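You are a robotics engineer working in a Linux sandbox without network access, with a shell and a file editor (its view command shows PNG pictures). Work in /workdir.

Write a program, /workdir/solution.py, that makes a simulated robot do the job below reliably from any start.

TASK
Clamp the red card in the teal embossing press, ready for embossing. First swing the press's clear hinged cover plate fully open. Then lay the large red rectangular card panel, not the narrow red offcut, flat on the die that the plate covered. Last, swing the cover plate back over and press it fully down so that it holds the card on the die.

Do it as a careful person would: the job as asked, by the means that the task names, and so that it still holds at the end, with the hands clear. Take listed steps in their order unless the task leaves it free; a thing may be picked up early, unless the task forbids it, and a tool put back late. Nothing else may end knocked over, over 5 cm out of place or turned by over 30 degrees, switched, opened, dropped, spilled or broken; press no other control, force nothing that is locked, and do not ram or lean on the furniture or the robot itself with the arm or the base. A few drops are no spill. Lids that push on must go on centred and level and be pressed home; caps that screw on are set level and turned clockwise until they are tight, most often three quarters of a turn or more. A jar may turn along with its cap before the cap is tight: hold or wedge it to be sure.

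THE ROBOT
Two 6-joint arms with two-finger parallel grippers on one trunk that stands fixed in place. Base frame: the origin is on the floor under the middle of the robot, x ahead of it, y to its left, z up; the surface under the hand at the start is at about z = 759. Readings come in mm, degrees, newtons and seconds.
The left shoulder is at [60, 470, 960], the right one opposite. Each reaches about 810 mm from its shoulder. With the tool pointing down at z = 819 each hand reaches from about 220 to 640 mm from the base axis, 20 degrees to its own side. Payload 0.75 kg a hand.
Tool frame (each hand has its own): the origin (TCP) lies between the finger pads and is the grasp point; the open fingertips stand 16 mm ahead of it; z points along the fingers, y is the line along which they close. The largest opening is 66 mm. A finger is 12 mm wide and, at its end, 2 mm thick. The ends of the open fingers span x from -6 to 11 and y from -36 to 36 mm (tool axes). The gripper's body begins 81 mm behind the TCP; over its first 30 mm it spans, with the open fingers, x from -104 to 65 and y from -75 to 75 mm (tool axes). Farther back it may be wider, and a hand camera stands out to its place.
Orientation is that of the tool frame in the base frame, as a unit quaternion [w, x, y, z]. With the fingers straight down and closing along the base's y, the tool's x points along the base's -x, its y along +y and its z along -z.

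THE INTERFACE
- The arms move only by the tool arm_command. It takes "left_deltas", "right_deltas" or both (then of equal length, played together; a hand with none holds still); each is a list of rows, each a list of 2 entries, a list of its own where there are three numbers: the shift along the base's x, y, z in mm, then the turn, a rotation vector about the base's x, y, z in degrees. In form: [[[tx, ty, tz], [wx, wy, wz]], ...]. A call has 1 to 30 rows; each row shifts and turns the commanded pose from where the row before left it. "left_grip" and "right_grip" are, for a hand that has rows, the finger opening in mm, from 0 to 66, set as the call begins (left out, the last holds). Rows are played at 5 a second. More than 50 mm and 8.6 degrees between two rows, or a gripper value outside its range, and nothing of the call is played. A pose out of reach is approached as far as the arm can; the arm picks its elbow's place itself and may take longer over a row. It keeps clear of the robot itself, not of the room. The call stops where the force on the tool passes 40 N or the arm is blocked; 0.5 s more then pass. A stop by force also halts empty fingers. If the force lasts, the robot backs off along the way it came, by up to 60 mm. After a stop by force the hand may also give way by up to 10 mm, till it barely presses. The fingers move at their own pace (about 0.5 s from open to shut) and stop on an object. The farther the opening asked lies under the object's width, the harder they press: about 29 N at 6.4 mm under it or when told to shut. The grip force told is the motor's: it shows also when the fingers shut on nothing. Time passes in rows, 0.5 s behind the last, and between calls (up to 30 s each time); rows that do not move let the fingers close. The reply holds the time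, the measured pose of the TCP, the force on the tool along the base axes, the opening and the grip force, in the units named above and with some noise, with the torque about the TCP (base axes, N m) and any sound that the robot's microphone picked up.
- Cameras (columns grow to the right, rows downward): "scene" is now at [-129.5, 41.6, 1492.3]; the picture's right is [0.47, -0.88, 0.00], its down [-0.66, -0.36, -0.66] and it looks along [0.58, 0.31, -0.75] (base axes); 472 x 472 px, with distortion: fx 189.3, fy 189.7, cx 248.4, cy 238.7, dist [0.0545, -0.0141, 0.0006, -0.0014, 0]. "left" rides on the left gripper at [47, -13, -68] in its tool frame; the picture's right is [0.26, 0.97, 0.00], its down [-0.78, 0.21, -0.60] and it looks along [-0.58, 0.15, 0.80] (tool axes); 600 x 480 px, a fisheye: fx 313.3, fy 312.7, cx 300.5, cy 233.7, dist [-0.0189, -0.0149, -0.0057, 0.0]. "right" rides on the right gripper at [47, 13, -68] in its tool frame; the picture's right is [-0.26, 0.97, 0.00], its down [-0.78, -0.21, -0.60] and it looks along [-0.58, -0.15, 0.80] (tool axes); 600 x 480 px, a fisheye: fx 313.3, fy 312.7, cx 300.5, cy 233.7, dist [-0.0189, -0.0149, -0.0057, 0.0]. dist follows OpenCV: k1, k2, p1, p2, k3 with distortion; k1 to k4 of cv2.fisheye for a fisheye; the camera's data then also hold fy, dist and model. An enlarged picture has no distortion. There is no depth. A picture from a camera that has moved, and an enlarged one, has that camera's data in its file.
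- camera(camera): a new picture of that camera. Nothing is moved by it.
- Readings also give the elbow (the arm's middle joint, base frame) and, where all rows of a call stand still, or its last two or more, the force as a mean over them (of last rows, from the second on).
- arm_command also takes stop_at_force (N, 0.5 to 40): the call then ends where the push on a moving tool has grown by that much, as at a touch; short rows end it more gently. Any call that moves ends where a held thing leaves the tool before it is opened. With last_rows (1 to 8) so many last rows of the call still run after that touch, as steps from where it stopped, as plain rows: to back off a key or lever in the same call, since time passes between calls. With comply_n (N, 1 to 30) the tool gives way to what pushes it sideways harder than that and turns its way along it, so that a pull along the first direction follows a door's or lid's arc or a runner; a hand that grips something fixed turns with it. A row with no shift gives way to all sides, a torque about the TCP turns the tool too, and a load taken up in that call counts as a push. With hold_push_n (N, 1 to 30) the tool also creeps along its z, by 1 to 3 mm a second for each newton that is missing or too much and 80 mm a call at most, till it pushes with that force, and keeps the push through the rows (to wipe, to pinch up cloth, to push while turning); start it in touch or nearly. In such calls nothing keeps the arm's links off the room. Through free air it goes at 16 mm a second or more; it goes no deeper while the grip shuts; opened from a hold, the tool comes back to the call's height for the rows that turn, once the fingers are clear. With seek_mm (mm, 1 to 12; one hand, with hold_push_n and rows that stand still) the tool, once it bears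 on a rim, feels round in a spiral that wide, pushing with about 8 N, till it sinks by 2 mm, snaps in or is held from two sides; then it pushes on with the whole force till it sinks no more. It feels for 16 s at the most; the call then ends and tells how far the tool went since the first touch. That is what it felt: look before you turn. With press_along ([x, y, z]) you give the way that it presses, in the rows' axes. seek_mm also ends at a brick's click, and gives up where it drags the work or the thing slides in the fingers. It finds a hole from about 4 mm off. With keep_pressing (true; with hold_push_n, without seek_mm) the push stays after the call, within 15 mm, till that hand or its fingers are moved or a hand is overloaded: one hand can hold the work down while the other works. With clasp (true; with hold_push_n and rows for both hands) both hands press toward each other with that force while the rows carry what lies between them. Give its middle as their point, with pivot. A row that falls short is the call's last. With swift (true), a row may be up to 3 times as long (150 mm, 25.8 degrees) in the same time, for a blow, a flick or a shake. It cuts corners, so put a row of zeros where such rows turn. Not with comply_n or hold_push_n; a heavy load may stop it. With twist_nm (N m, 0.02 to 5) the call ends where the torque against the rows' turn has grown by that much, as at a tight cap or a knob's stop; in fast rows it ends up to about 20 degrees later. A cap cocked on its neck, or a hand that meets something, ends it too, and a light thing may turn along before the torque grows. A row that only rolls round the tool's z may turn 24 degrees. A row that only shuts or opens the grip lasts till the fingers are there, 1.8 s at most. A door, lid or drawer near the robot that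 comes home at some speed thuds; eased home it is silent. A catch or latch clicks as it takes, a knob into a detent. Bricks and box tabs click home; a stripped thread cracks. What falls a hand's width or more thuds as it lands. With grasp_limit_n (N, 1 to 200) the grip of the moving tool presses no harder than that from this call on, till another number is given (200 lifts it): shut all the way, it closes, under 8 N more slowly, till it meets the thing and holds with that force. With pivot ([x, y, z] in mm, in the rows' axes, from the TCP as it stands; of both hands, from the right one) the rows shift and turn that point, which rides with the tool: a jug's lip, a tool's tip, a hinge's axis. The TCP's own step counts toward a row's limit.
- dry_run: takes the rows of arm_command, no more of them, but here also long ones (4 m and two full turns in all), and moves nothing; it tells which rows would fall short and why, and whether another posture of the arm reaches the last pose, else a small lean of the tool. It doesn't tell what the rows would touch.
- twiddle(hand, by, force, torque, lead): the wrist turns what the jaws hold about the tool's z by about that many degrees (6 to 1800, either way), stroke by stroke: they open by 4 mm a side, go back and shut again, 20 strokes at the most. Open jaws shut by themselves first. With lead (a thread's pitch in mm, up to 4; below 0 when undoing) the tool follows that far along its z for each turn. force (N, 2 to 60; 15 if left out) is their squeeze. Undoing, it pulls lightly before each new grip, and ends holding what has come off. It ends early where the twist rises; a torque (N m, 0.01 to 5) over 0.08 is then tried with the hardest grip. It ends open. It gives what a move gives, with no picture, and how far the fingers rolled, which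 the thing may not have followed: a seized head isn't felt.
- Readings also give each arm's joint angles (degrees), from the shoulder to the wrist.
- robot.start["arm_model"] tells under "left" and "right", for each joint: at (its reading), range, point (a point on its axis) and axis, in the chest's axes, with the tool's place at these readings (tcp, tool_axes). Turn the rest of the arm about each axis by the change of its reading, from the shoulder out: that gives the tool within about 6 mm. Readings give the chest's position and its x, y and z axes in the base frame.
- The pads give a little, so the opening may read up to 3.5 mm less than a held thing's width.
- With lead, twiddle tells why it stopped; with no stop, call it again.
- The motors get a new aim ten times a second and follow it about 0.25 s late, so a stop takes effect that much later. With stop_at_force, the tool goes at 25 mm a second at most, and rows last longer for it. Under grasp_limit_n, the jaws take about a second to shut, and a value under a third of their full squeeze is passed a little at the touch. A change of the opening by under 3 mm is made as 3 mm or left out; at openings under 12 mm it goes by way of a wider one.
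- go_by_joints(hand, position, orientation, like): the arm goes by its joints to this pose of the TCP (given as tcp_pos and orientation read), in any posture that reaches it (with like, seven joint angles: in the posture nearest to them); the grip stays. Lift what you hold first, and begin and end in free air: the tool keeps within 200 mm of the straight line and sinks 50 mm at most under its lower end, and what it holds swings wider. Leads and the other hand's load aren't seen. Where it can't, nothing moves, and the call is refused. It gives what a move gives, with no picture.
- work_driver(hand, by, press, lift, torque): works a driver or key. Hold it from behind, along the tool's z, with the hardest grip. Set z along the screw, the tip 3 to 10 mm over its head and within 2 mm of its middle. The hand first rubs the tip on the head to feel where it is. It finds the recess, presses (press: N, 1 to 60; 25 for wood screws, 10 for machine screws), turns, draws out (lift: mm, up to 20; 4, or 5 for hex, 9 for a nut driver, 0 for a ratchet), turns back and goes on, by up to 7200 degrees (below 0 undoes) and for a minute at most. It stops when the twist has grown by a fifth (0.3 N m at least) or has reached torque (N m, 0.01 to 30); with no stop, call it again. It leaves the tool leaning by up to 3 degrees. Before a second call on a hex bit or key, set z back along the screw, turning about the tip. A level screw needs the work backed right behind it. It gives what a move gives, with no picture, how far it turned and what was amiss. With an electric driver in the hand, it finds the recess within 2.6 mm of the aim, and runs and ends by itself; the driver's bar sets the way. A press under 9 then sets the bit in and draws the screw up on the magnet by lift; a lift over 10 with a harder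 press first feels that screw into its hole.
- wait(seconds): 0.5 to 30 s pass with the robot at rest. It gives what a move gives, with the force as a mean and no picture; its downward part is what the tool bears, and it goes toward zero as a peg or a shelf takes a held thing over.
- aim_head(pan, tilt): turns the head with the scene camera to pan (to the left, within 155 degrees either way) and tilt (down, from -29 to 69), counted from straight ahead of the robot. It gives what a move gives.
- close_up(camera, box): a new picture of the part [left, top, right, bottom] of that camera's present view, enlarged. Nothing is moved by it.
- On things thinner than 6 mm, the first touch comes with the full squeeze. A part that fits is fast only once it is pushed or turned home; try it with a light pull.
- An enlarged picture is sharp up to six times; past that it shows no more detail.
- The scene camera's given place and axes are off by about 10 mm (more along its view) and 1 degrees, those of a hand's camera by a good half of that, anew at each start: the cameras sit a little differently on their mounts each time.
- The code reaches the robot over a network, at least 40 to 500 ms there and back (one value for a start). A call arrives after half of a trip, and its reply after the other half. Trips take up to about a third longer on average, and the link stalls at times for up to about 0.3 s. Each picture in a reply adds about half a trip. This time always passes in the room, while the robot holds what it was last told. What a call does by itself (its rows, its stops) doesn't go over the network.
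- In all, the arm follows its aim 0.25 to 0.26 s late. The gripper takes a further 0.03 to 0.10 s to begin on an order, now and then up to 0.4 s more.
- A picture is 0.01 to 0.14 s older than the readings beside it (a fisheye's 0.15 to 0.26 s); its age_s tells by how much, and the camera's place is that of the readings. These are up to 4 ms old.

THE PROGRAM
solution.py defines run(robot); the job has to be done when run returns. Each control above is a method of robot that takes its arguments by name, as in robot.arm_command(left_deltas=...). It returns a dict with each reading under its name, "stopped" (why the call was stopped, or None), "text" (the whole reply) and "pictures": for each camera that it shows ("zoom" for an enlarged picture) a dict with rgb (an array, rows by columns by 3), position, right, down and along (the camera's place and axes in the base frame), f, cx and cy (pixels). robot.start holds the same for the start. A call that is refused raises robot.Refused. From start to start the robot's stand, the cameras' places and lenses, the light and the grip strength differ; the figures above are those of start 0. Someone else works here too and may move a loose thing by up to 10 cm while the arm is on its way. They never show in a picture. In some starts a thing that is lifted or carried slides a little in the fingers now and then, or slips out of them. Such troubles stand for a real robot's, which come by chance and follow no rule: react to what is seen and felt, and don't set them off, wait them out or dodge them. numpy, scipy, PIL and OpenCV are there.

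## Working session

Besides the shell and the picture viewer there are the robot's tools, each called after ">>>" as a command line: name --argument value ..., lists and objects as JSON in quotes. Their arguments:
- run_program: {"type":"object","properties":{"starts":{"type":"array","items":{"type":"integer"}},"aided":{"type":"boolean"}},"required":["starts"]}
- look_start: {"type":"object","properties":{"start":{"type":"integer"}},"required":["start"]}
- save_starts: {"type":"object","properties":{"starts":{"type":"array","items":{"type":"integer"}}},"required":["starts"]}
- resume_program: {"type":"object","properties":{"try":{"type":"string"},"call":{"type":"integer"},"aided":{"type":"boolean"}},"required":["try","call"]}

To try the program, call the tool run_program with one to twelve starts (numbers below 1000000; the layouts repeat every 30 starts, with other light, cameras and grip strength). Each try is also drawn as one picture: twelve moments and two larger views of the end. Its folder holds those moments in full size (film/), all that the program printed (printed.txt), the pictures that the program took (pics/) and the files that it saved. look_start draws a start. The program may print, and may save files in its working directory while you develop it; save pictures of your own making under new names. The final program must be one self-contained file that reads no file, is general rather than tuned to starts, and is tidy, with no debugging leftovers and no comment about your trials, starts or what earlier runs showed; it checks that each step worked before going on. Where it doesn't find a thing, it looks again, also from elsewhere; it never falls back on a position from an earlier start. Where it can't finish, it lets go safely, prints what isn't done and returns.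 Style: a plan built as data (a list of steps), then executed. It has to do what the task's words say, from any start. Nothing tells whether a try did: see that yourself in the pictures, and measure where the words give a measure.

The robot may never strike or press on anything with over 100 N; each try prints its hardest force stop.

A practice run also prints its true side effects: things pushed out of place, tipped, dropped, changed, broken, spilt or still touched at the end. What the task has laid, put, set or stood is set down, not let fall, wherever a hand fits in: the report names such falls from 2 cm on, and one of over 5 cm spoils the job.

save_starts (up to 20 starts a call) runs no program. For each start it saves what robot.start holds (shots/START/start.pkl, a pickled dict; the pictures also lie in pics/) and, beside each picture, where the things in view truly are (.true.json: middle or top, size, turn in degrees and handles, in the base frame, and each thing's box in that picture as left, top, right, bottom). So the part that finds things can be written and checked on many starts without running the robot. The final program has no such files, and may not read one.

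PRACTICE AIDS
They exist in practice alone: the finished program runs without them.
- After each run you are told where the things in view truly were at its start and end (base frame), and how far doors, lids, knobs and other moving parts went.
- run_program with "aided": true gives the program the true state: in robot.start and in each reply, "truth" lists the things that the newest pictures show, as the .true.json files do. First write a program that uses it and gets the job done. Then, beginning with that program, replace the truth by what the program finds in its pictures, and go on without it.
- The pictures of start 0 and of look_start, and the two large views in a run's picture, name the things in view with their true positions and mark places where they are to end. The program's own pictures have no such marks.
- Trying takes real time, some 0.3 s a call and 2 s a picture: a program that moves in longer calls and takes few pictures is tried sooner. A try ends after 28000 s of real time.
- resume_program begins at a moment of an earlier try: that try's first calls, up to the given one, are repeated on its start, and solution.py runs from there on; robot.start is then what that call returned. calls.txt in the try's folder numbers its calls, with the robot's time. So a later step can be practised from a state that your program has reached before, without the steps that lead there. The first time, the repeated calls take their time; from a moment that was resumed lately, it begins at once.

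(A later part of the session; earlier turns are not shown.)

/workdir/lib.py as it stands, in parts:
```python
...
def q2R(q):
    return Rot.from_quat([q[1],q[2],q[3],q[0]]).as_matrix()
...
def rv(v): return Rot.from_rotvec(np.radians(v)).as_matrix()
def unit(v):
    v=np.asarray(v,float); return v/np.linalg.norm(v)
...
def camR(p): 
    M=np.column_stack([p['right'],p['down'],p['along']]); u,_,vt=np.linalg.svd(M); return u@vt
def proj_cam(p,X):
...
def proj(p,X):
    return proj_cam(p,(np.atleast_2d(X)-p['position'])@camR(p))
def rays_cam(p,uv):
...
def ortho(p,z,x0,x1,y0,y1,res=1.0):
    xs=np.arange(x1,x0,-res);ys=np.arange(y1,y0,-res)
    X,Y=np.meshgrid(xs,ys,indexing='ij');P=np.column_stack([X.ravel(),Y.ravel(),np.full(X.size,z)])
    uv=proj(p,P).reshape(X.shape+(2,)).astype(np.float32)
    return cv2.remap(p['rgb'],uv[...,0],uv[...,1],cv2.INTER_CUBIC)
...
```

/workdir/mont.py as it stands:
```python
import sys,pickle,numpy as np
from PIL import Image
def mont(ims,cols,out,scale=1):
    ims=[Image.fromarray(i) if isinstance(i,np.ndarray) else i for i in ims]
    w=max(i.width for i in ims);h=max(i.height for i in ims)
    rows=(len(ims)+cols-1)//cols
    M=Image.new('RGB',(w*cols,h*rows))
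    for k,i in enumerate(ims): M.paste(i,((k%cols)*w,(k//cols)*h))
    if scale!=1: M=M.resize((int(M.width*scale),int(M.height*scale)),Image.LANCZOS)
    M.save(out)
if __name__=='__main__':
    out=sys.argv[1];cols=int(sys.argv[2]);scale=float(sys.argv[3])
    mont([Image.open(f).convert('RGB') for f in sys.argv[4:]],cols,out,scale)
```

```bash
cd /workdir; cut -c1-130 runs/005_start0/printed.txt | sed 's/left hand would fall short//' | head -32; python3 mont.py pics/m.png 4 0.7 $(ls runs/005_start0/pics/*.png | grep -v -e 000_ -e scene)
```

```text
right t 1.8 cmd [ 300. -250. 1050.] err [2.7 2.6 3.9] rot [ 0.   0.2 -0.3] F [10.3 10.9  4.7] op 66.1 0.0 q [42.4, -5.6, 0.0, 97.6
left t 3.3 cmd [ 300.  170. 1000.] err [1.4 0.5 6.5] rot [-0.1 -0.2 -0.1] F [ 1.3 -1.2  6.4] op 66.1 0.1 q [51.2, 5.5, 0.0, 93.5, 
L 90 0 15 : row 1, 2 (row 1: joint 6 at its end (1 is at the shoulder); short by 18.0 mm and 34.0 degree
L 90 0 25 : row 1, 2 (row 1: joint 6 at its end (1 is at the shoulder); short by 14.0 mm and 25.0 degree
L 90 0 35 : row 1, 2 (row 1: joint 6 at its end (1 is at the shoulder); short by 10.0 mm and 17.0 degree
L 90 0 45 : row 1, 2 (row 1: joint 6 at its end (1 is at the shoulder); short by 5.0 mm and 9.0 degrees;
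L 90 -20 15 : row 1, 2 (row 1: joint 6 at its end (1 is at the shoulder); short by 16.0 mm and 26.0 degr
L 90 -20 25 : row 1, 2 (row 1: joint 6 at its end (1 is at the shoulder); short by 11.0 mm and 17.0 degr
L 90 -20 35 : row 1, 2 (row 1: joint 6 at its end (1 is at the shoulder); short by 5.0 mm and 8.0 degree
L 90 -20 45 : row 2 (row 2: joint 6 at its end (1 is at the shoulder); short by 175.0 mm and 1.0 degrees
L 90 -40 15 : row 1, 2 (row 1: joint 6 at its end (1 is at the shoulder); short by 15.0 mm and 22.0 degr
L 90 -40 25 : row 1, 2 (row 1: joint 6 at its end (1 is at the shoulder); short by 8.0 mm and 10.0 degre
L 90 -40 35 : row 2 (row 2: joint 6 at its end (1 is at the shoulder); short by 197.0 mm and 0.0 degrees
L 90 -40 45 : row 2 (row 2: joint 6 at its end (1 is at the shoulder); short by 119.0 mm and 0.0 degrees
L 90 -60 15 : row 2 (row 2: the arm would meet the robot's body; short by 12.0 mm and 1.0 degrees; anoth
L 90 -60 25 : row 1, 2 (row 1: the arm can't take that pose from this posture; short by 8.0 mm and 9.0 d
L 90 -60 35 : row 2 (row 2: the arm can't take that pose from this posture; short by 183.0 mm and 0.0 de
L 90 -60 45 : row 2 (row 2: the arm can't take that pose from this posture; short by 107.0 mm and 0.0 de
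L -90 0 15 : row 2 (row 2: the arm would meet the robot's body; short by 73.0 mm and 0.0 degrees; no cle
L -90 0 25 : row 2 (row 2: the arm would meet the robot's body; short by 55.0 mm and 0.0 degrees; no cle
L -90 0 35 : row 2 (row 2: the arm would meet the robot's body; short by 38.0 mm and 0.0 degrees; no cle
L -90 0 45 : row 2 (row 2: the arm would meet the robot's body; short by 18.0 mm and 0.0 degrees; no cle
L -90 -20 15 : row 2 (row 2: the arm would meet the robot's body; short by 73.0 mm and 0.0 degrees; no c
L -90 -20 25 : row 2 (row 2: the arm would meet the robot's body; short by 56.0 mm and 0.0 degrees; no c
L -90 -20 35 : row 2 (row 2: the arm would meet the robot's body; short by 36.0 mm and 0.0 degrees; no c
L -90 -20 45 : row 2 (row 2: the arm would meet the robot's body; short by 15.0 mm and 0.0 degrees; no c
L -90 -40 15 : row 2 (row 2: the arm would meet the robot's body; short by 24.0 mm and 0.0 degrees; no c
L -90 -40 25 : row 2 (row 2: the arm would meet the robot's body; short by 6.0 mm and 0.0 degrees; no cl
L -90 -40 35 every row is in reach
L -90 -40 45 every row is in reach
L -90 -60 15 : row 1, 2 (row 1: joint 4 at its end (1 is at the shoulder); short by 2.0 mm and 7.0 degre
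L -90 -60 25 : row 1, 2 (row 1: joint 4 at its end (1 is at the shoulder); short by 1.0 mm and 6.0 degre
```

View /workdir/pics/m.png

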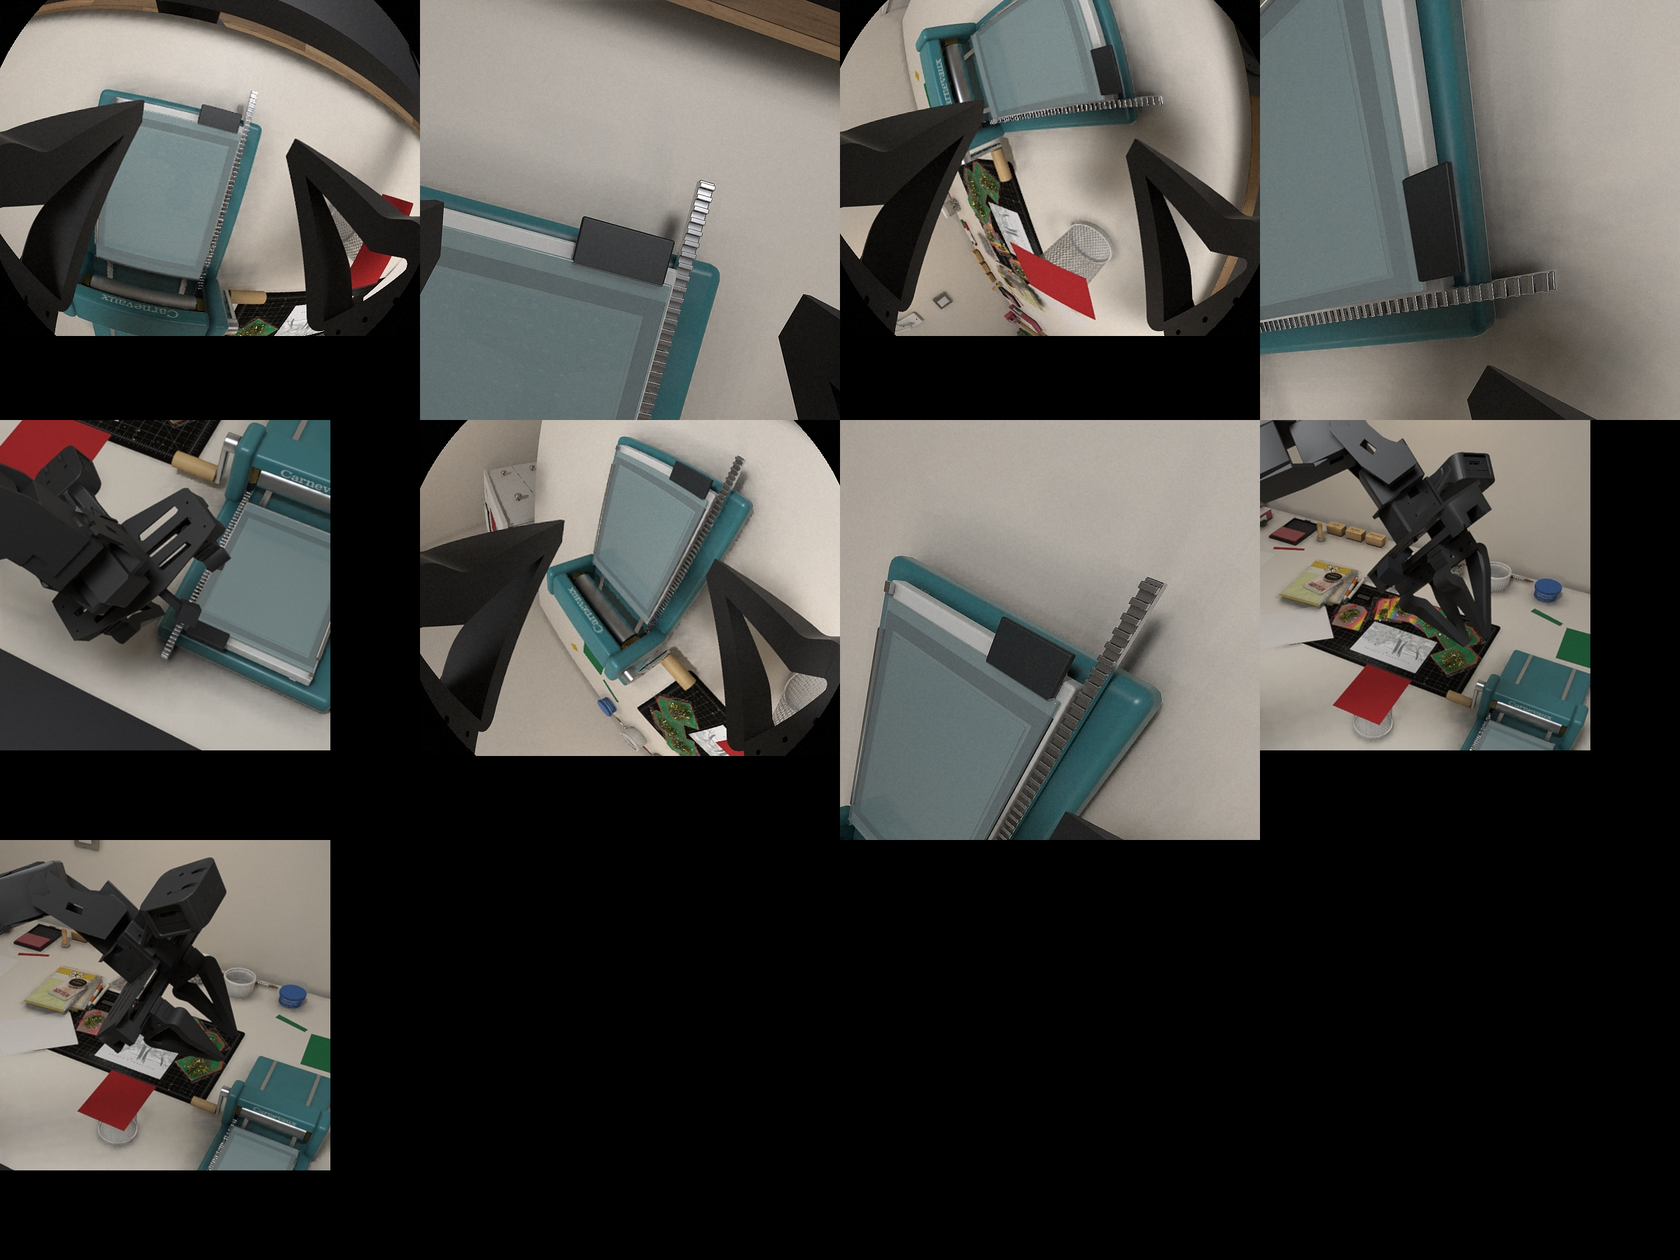

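```bash
cd /workdir; cat > viz.py <<'E'
import numpy as np,cv2,pickle
from PIL import Image
def load(run): 
    import glob
    return pickle.load(open(glob.glob(f'runs/{run}*/log.pkl')[0],'rb'))
def pic(r): return list(r['pictures'].values())[0]
def crop(rgb,box,s=3,gam=0.7,grid=20):
    x0,y0,x1,y1=box
    a=cv2.resize(rgb[y0:y1,x0:x1],None,fx=s,fy=s,interpolation=cv2.INTER_CUBIC)
    a=(255*(a/255.)**gam).astype(np.uint8).copy()
    if grid:
      for x in range((x0//grid+1)*grid,x1,grid):
        for y in range((y0//grid+1)*grid,y1,grid):
            cv2.circle(a,(int((x-x0+.5)*s),int((y-y0+.5)*s)),1,(255,0,0),-1)
        cv2.putText(a,str(x),(int((x-x0)*s)-12,12),0,0.4,(255,0,0),1)
      for y in range((y0//grid+1)*grid,y1,grid): cv2.putText(a,str(y),(0,int((y-y0)*s)+4),0,0.4,(255,0,0),1)
    return a
E
python3 - <<'E'
from viz import *
from mont import mont
L=dict(load('005'))
mont([crop(pic(L['topz'])['rgb'],(180,240,450,470),3),crop(pic(L['sidez'])['rgb'],(190,200,480,430),3)],2,'pics/m.png')
E
```

```text
(no output)
```

View /workdir/pics/m.png

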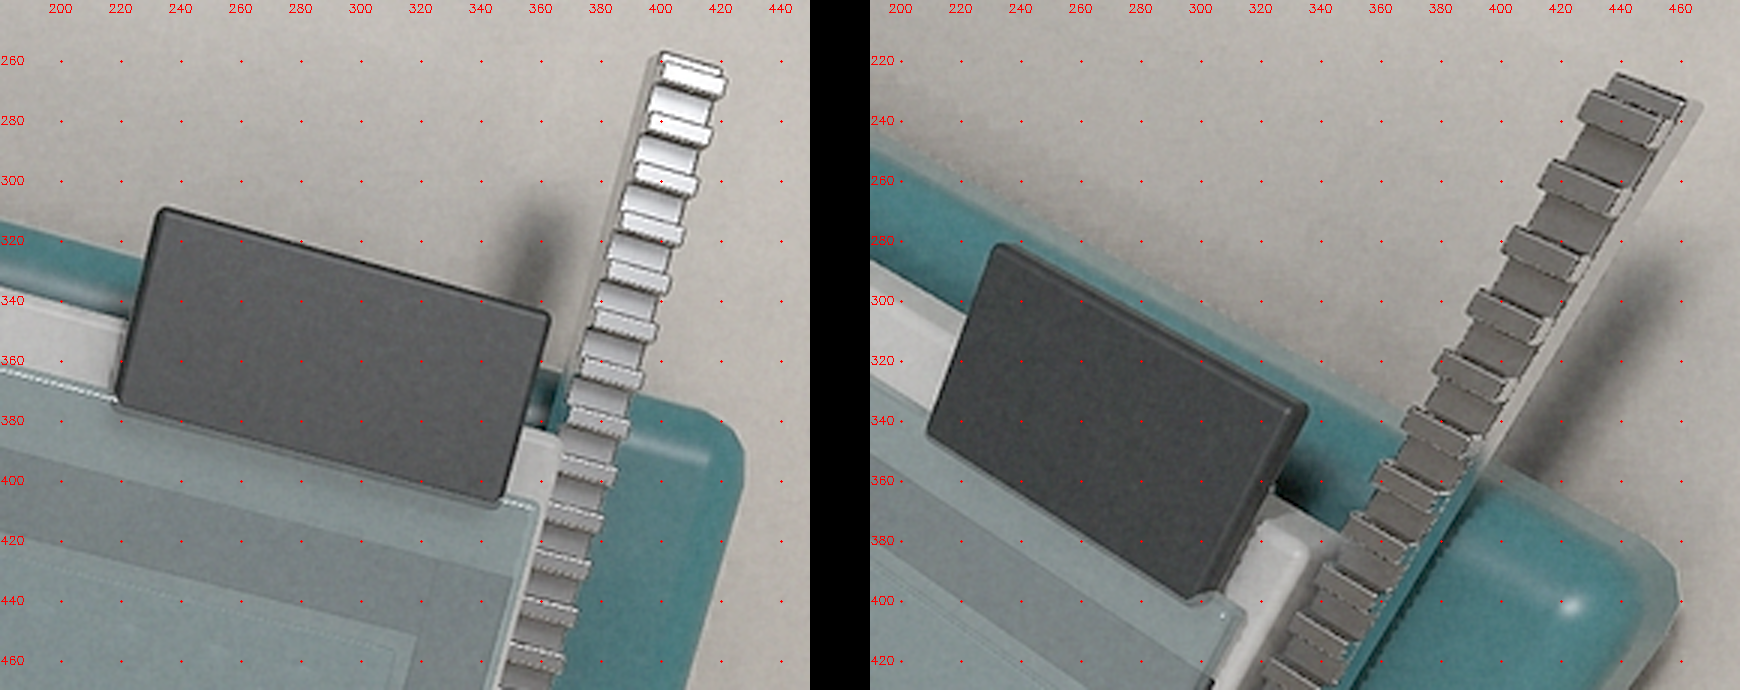

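```bash
cd /workdir; python3 - <<'E'
from viz import *
from mont import mont
L=dict(load('005'));L4=load('004')
mont([crop(pic(L['top'])['rgb'],(120,110,390,420),3),crop(pic(L['side'])['rgb'],(220,10,490,320),3)],2,'pics/m.png')
E
```

```text
(no output)
```

View /workdir/pics/m.png

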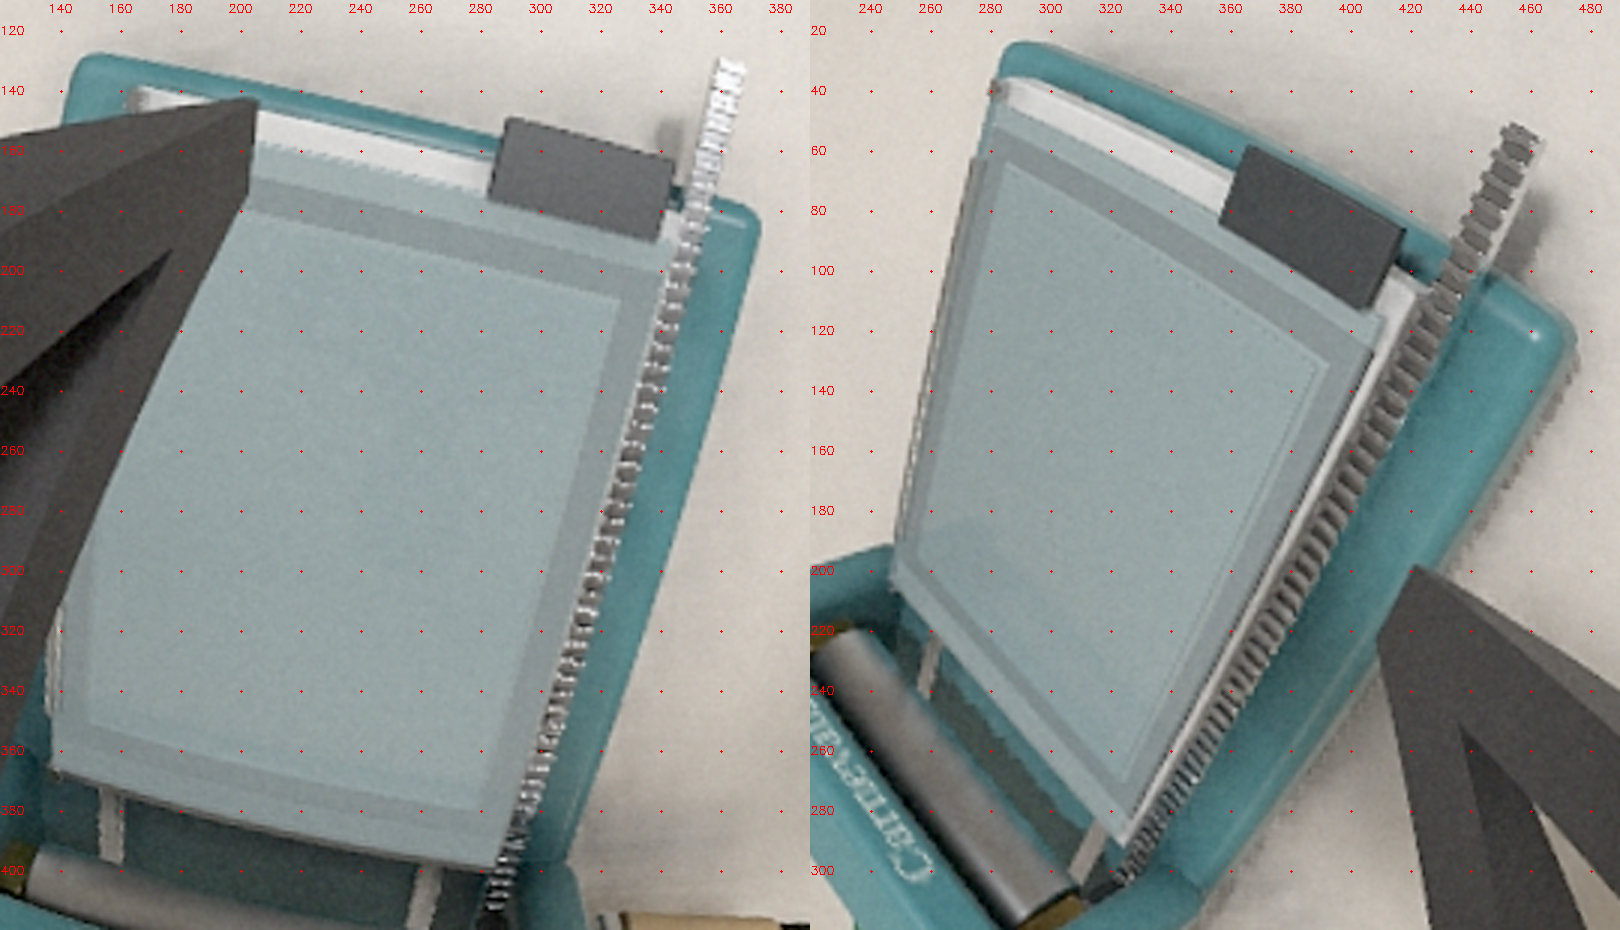

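```bash
cd /workdir; cat > ba.py <<'E'
from viz import *
from lib import *
from mont import mont
from scipy.optimize import least_squares
np.set_printoptions(precision=1,suppress=True)
L=dict(load('005'));L4=load('004')
z12=pic(L4[8][1]);f11=pic(L4[7][1]);sz=pic(L4[2][1])
def c12(x,y): # from the earlier enlarged, rotated crop
    return (150+(1050-x/0.8)/3-.5,60+(810-y/0.8)/3-.5)
def c4(x,y): return (50+(x-840)/.8/3.5-.5,250+y/.8/3.5-.5)
views={'top':[(pic(L['top']),{'dNL':(326,209.5),'dFL':(278,380),'dFR':(150,351),'cFL':(284,399),'cFR':(136,365),'bNR':(165,138.5)}),
 (pic(L['topz']),{'dNL':(318.5,452),'tNR':(233,308),'tNL':(364,344.5),'tFL':(347,407),'tFR':(217.5,374),'mNL':(351,432),'rR':(400,256.5),'rL':(420.5,263),'bNL':(366.5,385),'cNL':(360,409)})],
'side':[(pic(L['side']),{'dNR':(285.5,63.5),'dNL':(393,131),'dFL':(324,274),'dFR':(255,194),'mNL':(407,127),'cFL':(324,291),'cFR':(247,204),'bNR':(285,36)}),
 (pic(L['sidez']),{'tNR':(231,281),'tNL':(331.5,336),'tFL':(296,400),'tFR':(208.5,344),'tNLb':(336.5,335.5),'rR':(438,223.5),'rL':(462,234),'cNL':(310,404),'bNL':(337,382)})],
'low':[(z12,{'tFL':c12(398,141),'tFR':c12(738,245),'tNL':c12(338,247),'tNR':c12(728,369),'tNLb':c12(335,273),'tNRb':c12(724,404),'dNL':c12(458,112),'rL':c12(40,538),'rR':c12(112,562),'rRb':c12(108,603),'cNL':c12(362,138),'bNLb':c12(306,279)})],
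'scene':[(sz,{'tFL':c4(1029,209),'tFR':c4(1178,272),'tNL':c4(1003,260),'tNR':c4(1153,329),'tNRb':c4(1150,340),'dNL':c4(1067,181),'dNR':c4(1492,368),'bNR':c4(1496,464)})]}
fixed={'dNL':(-72,56,0),'dNR':(-72,-56,0),'dFL':(72,56,0),'dFR':(72,-56,0)}
P0=dict(tx0=-110,tx1=-88,ty0=20,ty1=60,tz=5,tzb=0,mx=-80,my=63,mz=-1,rx=-135,ry0=68,ry1=75,rz=-3,rzb=-9,bx=-97,by=66,bz=-1,bzb=-9,cx0=-88,cx1=88,cy0=-64,cy1=64,cz=3)
def pts(p):
    g=type('G',(),p)
    return dict(fixed,tNR=(g.tx0,g.ty0,g.tz),tNL=(g.tx0,g.ty1,g.tz),tFL=(g.tx1,g.ty1,g.tz),tFR=(g.tx1,g.ty0,g.tz),tNLb=(g.tx0,g.ty1,g.tzb),tNRb=(g.tx0,g.ty0,g.tzb),
    mNL=(g.mx,g.my,g.mz),rR=(g.rx,g.ry0,g.rz),rL=(g.rx,g.ry1,g.rz),rRb=(g.rx,g.ry0,g.rzb),bNL=(g.bx,g.by,g.bz),bNR=(g.bx,-g.by,g.bz),bNLb=(g.bx,g.by,g.bzb),cNL=(g.cx0,g.cy1,g.cz),cFL=(g.cx1,g.cy1,g.cz),cFR=(g.cx1,g.cy0,g.cz))
O=np.array([405,70,799.])
def adj(p,d):
    q=dict(p);R=rv(d[3:])@camR(p);q['position']=p['position']+d[:3];q['right'],q['down'],q['along']=R.T;return q
def res(x):
    X=pts(dict(zip(P0,x[24:])));r=[]
    for i,v in enumerate(views.values()):
        d=x[6*i:6*i+6];r+=[d[:3]/20,d[3:]/5]
        for p,ob in v:
            r.append((proj(adj(p,d),np.array([X[k] for k in ob])+O)-np.array(list(ob.values()))).ravel())
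    r.append((x[24:]-list(P0.values()))/10)
    return np.concatenate(r)
s=least_squares(res,np.r_[np.zeros(24),list(P0.values())],loss='soft_l1')
print(s.x[:24].reshape(4,6));print({k:round(float(v),1) for k,v in zip(P0,s.x[24:])});print(np.sort(abs(s.fun))[-12:])
ims=[ortho(adj(pic(L['top']),s.x[:6]),799,255,535,-40,180,.4),ortho(adj(sz,s.x[18:24]),799,255,535,-40,180,.4),ortho(adj(pic(L['side']),s.x[6:12]),799,255,535,-40,180,.4)]
for a in ims:
    for x in range(-140,130,20):
        for y in range(-100,110,20): cv2.circle(a,(int((110-y)/.4),int((130-x)/.4)),1,(255,0,0),-1)
mont(ims,3,'pics/m.png')
E
python3 ba.py
```

```text
Traceback (most recent call last):
  File "/workdir/ba.py", line 7, in <module>
    z12=pic(L4[8][1]);f11=pic(L4[7][1]);sz=pic(L4[2][1])
                          ~~~^^^^^^^^^^
  File "/workdir/viz.py", line 6, in pic
    def pic(r): return list(r['pictures'].values())[0]
                       ~~~~~~~~~~~~~~~~~~~~~~~~~~~~^^^
IndexError: list index out of range
```

View /workdir/pics/m.png

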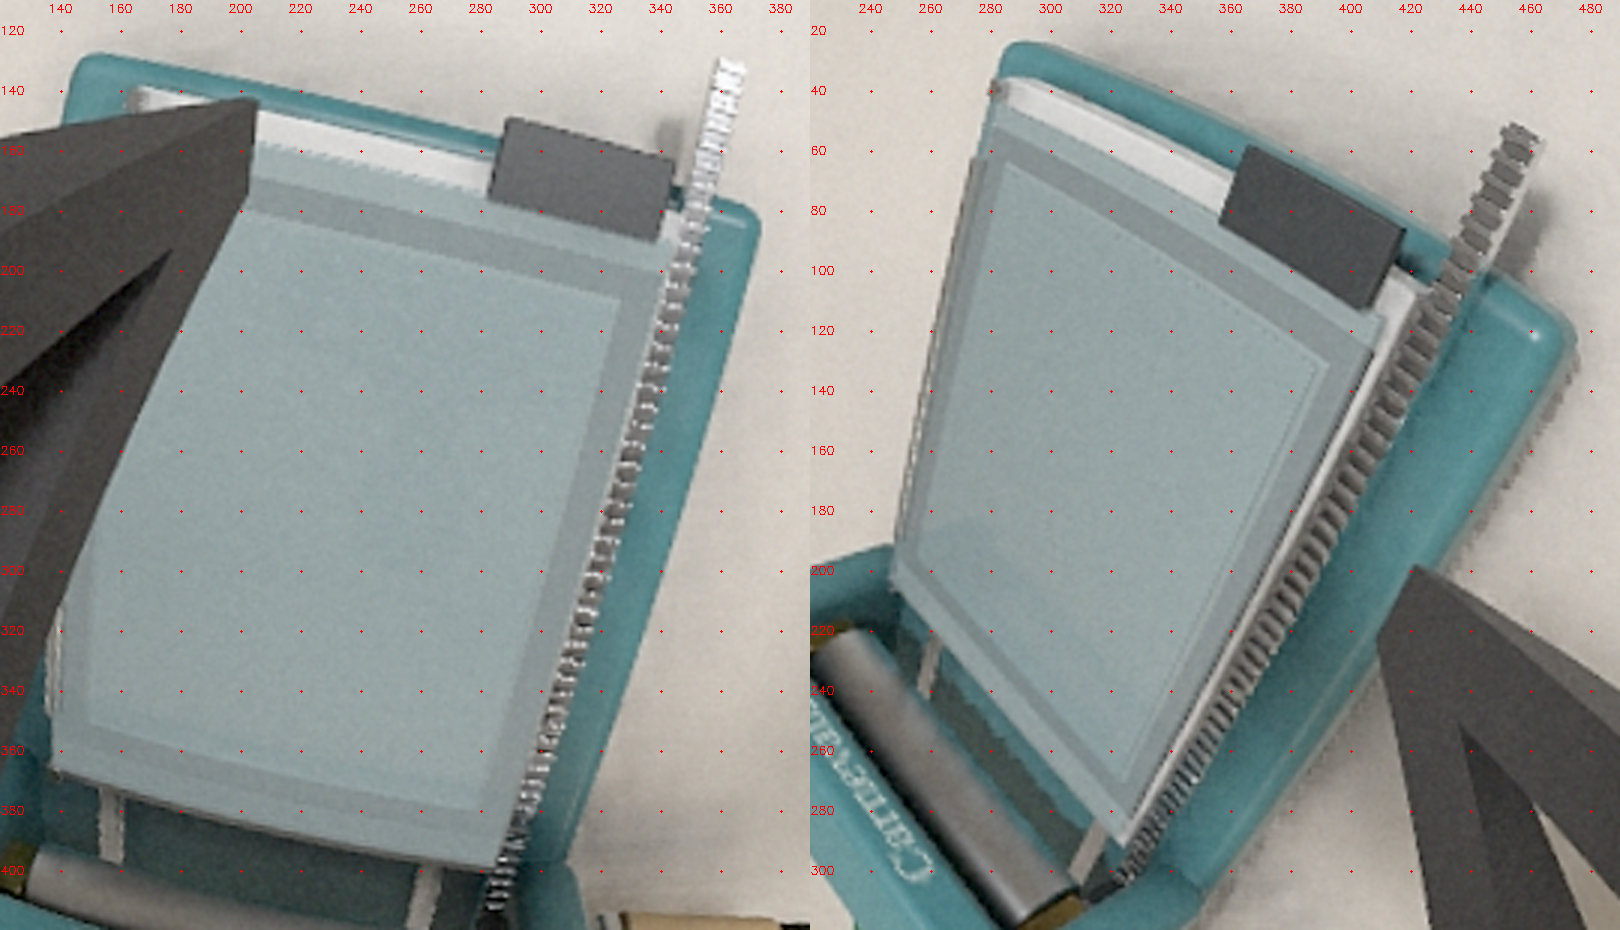

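```bash
cd /workdir; sed -i 's/z12=pic(L4\[8\]\[1\]);f11=pic(L4\[7\]\[1\])/z12=pic(L4[9][1]);f11=pic(L4[8][1])/' ba.py; python3 -c "
from viz import *
print([(i,n) for i,(n,r) in enumerate(load('004'))])"; python3 ba.py
```

```text
[(0, 'start'), (1, 's'), (2, 'z'), (3, 'z'), (4, 'a'), (5, 'c'), (6, 'z'), (7, 'b'), (8, 'c'), (9, 'z'), (10, 'g'), (11, 'c'), (12, 'g'), (13, 'c'), (14, 'g'), (15, 'c')]
[[ 6.1  1.4 -0.7 -0.6  1.8  1. ]
 [12.6  0.2  3.6 -2.1  1.6  1.6]
 [13.1  6.1 -2.9  0.5  0.4  3.1]
 [-8.9  0.5 -1.2  0.7 -0.5  1.6]]
{'tx0': -105.7, 'tx1': -86.9, 'ty0': 20.6, 'ty1': 59.9, 'tz': 3.8, 'tzb': 0.2, 'mx': -80.2, 'my': 63.9, 'mz': 1.4, 'rx': -134.7, 'ry0': 66.5, 'ry1': 73.1, 'rz': -8.1, 'rzb': -12.1, 'bx': -94.9, 'by': 65.7, 'bz': -2.2, 'bzb': -11.2, 'cx0': -87.6, 'cx1': 89.2, 'cy0': -65.1, 'cy1': 64.0, 'cz': 3.3}
[1.1 1.1 1.1 1.2 1.2 1.3 1.4 1.4 1.6 1.9 2.  2.6]
```

View /workdir/pics/m.png

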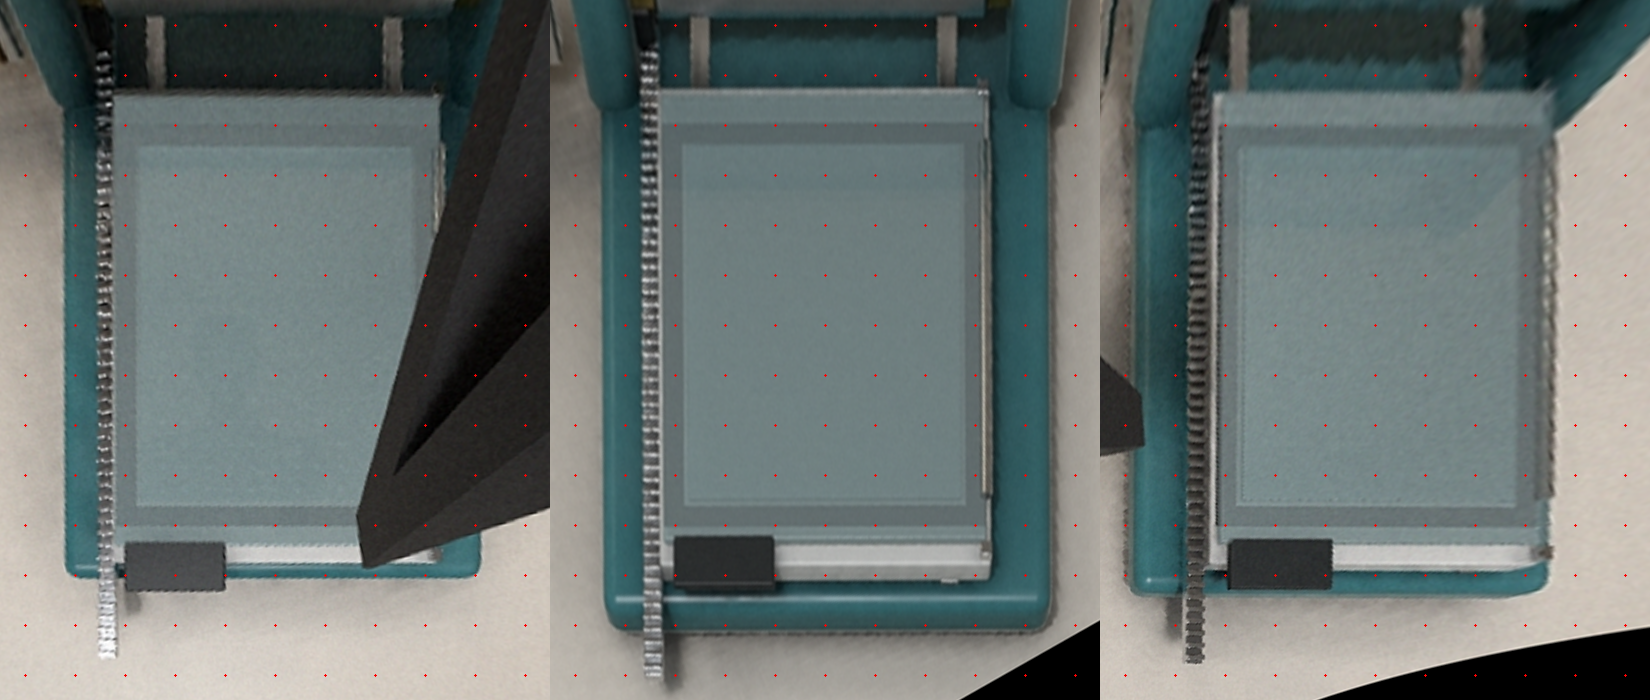

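```bash
cd /workdir; python3 - <<'E'
from viz import *
from lib import *
from mont import mont
np.set_printoptions(precision=3,suppress=True)
L=load('004')
mont([crop(pic(L[8][1])['rgb'],(100,100,540,480),2,.5),crop(pic(L[11][1])['rgb'],(100,100,540,480),2,.5)],2,'pics/m.png')
for s in range(5):
    d=pickle.load(open(f'shots/{s}/start.pkl','rb'))
    for h in('left','right'):
        p=d['pictures'][h];R=q2R(d[h+'_orientation'])
        print(s,h,R.T@(p['position']-d[h+'_tcp_pos']),R.T@p['along'],p['f'],p['cx'],p['cy'],p['rgb'].shape)
    p=d['pictures']['scene'];print(p['position'],p['f'],p['rgb'].shape)
E
```

```text
0 left [ 47.778 -12.791 -67.192] [-0.577  0.154  0.802] 313.3 300.5 233.7 (480, 600, 3)
0 right [ 47.006  11.988 -67.568] [-0.576 -0.152  0.803] 313.3 300.5 233.7 (480, 600, 3)
[-129.5   41.6 1492.3] 189.3 (472, 472, 3)
1 left [ 47.641 -13.124 -67.456] [-0.576  0.153  0.803] 313.3 300.5 233.7 (480, 600, 3)
1 right [ 47.255  11.651 -67.012] [-0.577 -0.154  0.802] 313.3 300.5 233.7 (480, 600, 3)
[-115.8   16.6 1499.5] 221.9 (472, 472, 3)
2 left [ 46.741 -12.759 -67.532] [-0.577  0.155  0.802] 313.3 300.5 233.7 (480, 600, 3)
2 right [ 46.814  13.017 -67.461] [-0.579 -0.152  0.801] 313.3 300.5 233.7 (480, 600, 3)
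[-115.2    8.4 1498.6] 230.0 (472, 472, 3)
3 left [ 48.006 -11.894 -67.586] [-0.575  0.152  0.804] 313.3 300.5 233.7 (480, 600, 3)
3 right [ 48.28   12.72  -67.542] [-0.575 -0.153  0.804] 313.3 300.5 233.7 (480, 600, 3)
[-125.3   26.6 1489.5] 215.5 (472, 472, 3)
4 left [ 47.915 -11.956 -67.316] [-0.578  0.153  0.802] 313.3 300.5 233.7 (480, 600, 3)
4 right [ 48.215  13.019 -67.549] [-0.578 -0.153  0.801] 313.3 300.5 233.7 (480, 600, 3)
[-120.8   30.3 1497.4] 215.3 (472, 472, 3)
```

View /workdir/pics/m.png

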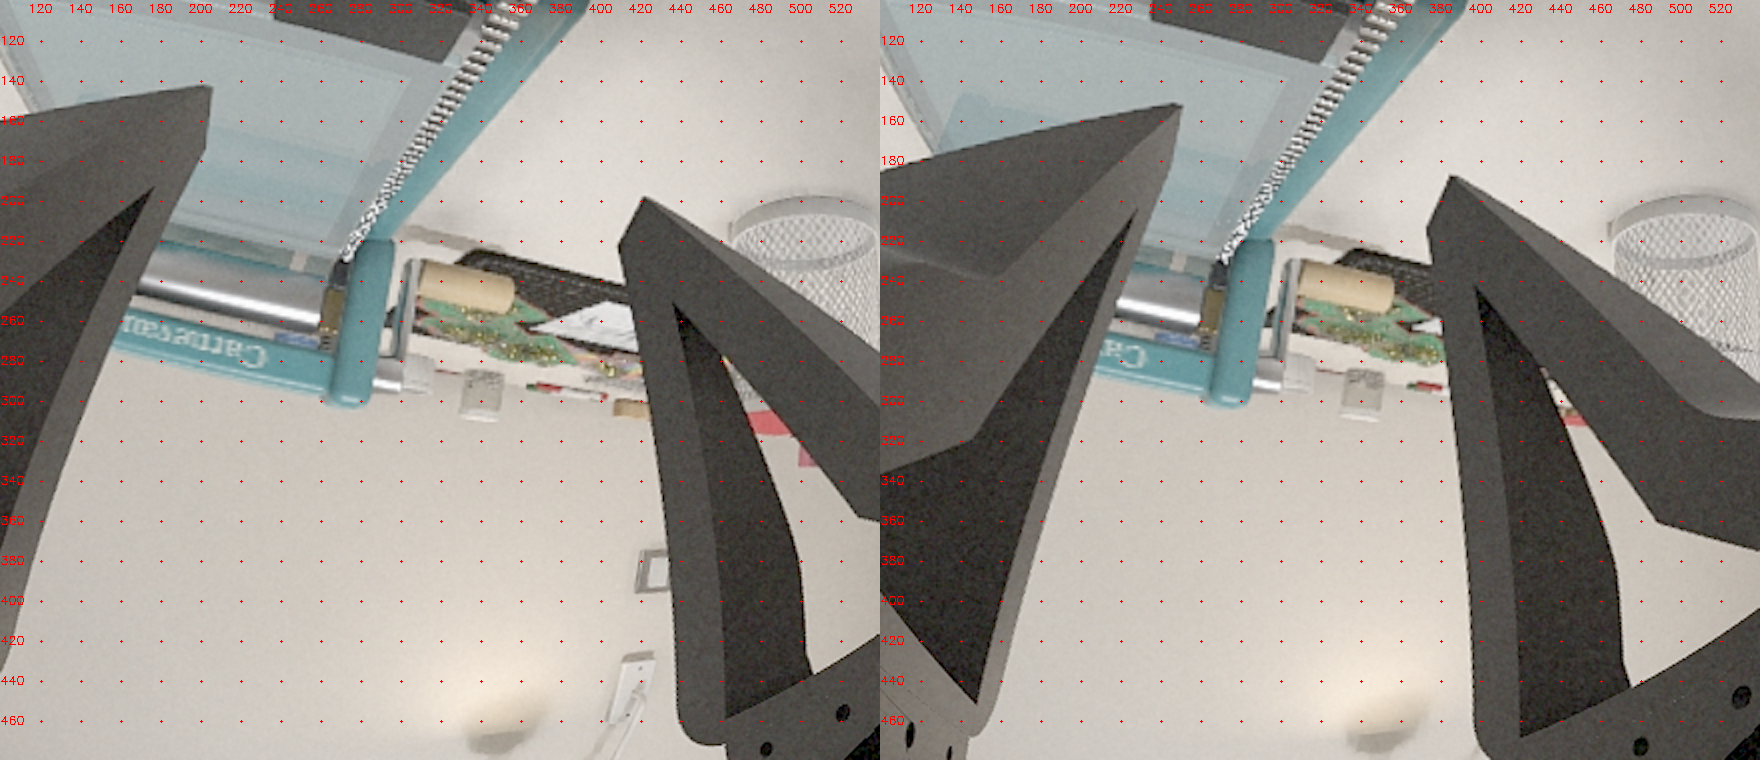

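```bash
cd /workdir; cat > fing.py <<'E'
from viz import *
from lib import *
from scipy.optimize import least_squares
np.set_printoptions(precision=2,suppress=True)
L=load('004');p=pic(L[8][1])
R0=np.array([[.256,.967,0],[-.776,.206,-.596],[-.577,.153,.802]]).T;u,_,vt=np.linalg.svd(R0);R0=u@vt
c0=np.array([47.3,-12.6,-67.5])
pts={(66.1,-1,'A'):(205.5,143),(66.1,-1,'B'):(202.5,174),(66.1,1,'A'):(421,197.5),(66.1,1,'B'):(408.5,222),
(40,-1,'A'):(251,152),(40,-1,'B'):(244,183),(40,1,'A'):(385.5,187),(40,1,'B'):(373,213)}
lines=[(66.1,-1,'b',(140,293)),(66.1,-1,'b',(101,432)),(40,-1,'b',(195,310)),(40,-1,'b',(157,440)),(66.1,1,'b',(425,310)),(66.1,1,'b',(439,455)),(40,1,'b',(386,310)),(40,1,'b',(397,455)),
(66.1,1,'a',(540,308)),(40,1,'a',(510,304)),(66.1,-1,'a',(100,200)),(40,-1,'a',(160,238)),
(66.1,1,'o',(540,275)),(40,1,'o',(500,257)),(66.1,-1,'o',(100,161)),(40,-1,'o',(100,180))]
def res(x):
    c=c0+x[:3];R=rv(x[3:6])@R0;xa,xb,z,dy,ka,kb,ko,ky,th=x[6:]
    r=[x[:3]/5,x[3:6]/.6,[(th-2)/.5,(z-16)/.2,(xa+xb)/.2,dy/1]]
    for (o,s,k),uv in pts.items():
        X=np.array([xa if k=='A' else xb,s*(o/2+dy),z]);r.append(proj_cam(p,(X-c)@R)[0]-uv)
    for o,s,k,uv in lines:
        y=s*(o/2+dy)
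        X,d={'a':([xa,y,z],[ka,0,-1]),'b':([xb,y,z],[kb,0,-1]),'o':([xa,y+s*th,z],[ko,s*ky,-1])}[k]
        n=unit(np.cross(np.array(X)-c,d));r.append([313*n@(R@rays_cam(p,uv)[0])])
    return np.concatenate(r)
s=least_squares(res,[0,0,0,0,0,0,6,-6,16,0,.3,-.3,.3,.4,2],loss='soft_l1')
print(s.x,s.fun,sep='\n')
E
python3 fing.py
```

```text
[-2.57  0.6  -7.5   2.16 -0.13  0.79  5.5  -5.5  16.01  3.63  0.24 -0.16
  0.25  0.3   1.96]
[-0.51  0.12 -1.5   3.59 -0.22  1.32 -0.09  0.03  0.01  3.63  0.35  0.89
  0.06 -0.14 -1.3  -0.48 -1.44  0.32 -6.02 -0.22 -4.27 -1.25  0.68  0.05
  1.49  0.77  4.67 -0.86  0.64  5.26  0.58  1.72  0.39 -3.28  0.95 -8.15
 -0.84  0.13  0.31 -2.3  -2.66  0.14]
```

```bash
cd /workdir; python3 - <<'E'
from viz import *
from lib import *
np.set_printoptions(precision=2,suppress=True)
L=load('004');p=pic(L[8][1])
R0=np.array([[.256,.967,0],[-.776,.206,-.596],[-.577,.153,.802]]).T;u,_,vt=np.linalg.svd(R0);R0=u@vt
c0=np.array([47.3,-12.6,-67.5])
P={(-1,'A'):[(205.5,143),(251,152)],(-1,'B'):[(202.5,174),(244,183)],(1,'A'):[(421,197.5),(385.5,187)],(1,'B'):[(408.5,222),(373,213)],(-1,'hole'):[(177,193),(226,204)],(1,'hole'):[(436,250),(397.5,242)],(1,'hole2'):[(462,459),(420,468)],(1,'screw'):[(521,456),(530,448)],(1,'screw2'):[(483,474),(480,473)]}
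for (s,k),uv in P.items():
    A=np.zeros((3,3));b=np.zeros(3);ds=[]
    for o,u in zip((66.1,40),uv):
        d=R0@rays_cam(p,u)[0];M=np.eye(3)-np.outer(d,d);A+=M;b+=M@(c0-[0,s*o/2,0]);ds.append(np.degrees(np.arctan2(d[0],d[2])))
    print(s,k,np.linalg.solve(A,b),np.array(ds))
from mont import mont
mont([crop(pic(L[13][1])['rgb'],(220,120,420,300),3,.5),crop(pic(L[15][1])['rgb'],(220,120,420,300),3,.5),crop(pic(dict(load('005'))['fz'])['rgb'],(150,130,350,330),3,.5,0)],3,'pics/m.png')
E
```

```text
-1 A [13.46  2.37 12.23] [-23.01 -22.99]
-1 B [ 1.93  1.96 15.19] [-28.72 -28.79]
1 A [11.67  3.75 15.36] [-23.27 -23.27]
1 B [ 2.78  2.67 13.45] [-28.8  -28.82]
-1 hole [ 4.64 -0.38 -2.18] [-33.08 -33.22]
1 hole [ 5.25  5.68 -3.18] [-33.08 -33.27]
1 hole2 [-14.78  11.09 -58.43] [-81.7  -81.67]
1 screw [ 175.99 -212.27  -75.73] [-86.95 -85.73]
1 screw2 [-391.18  403.57  -46.87] [-87.6  -87.01]
```

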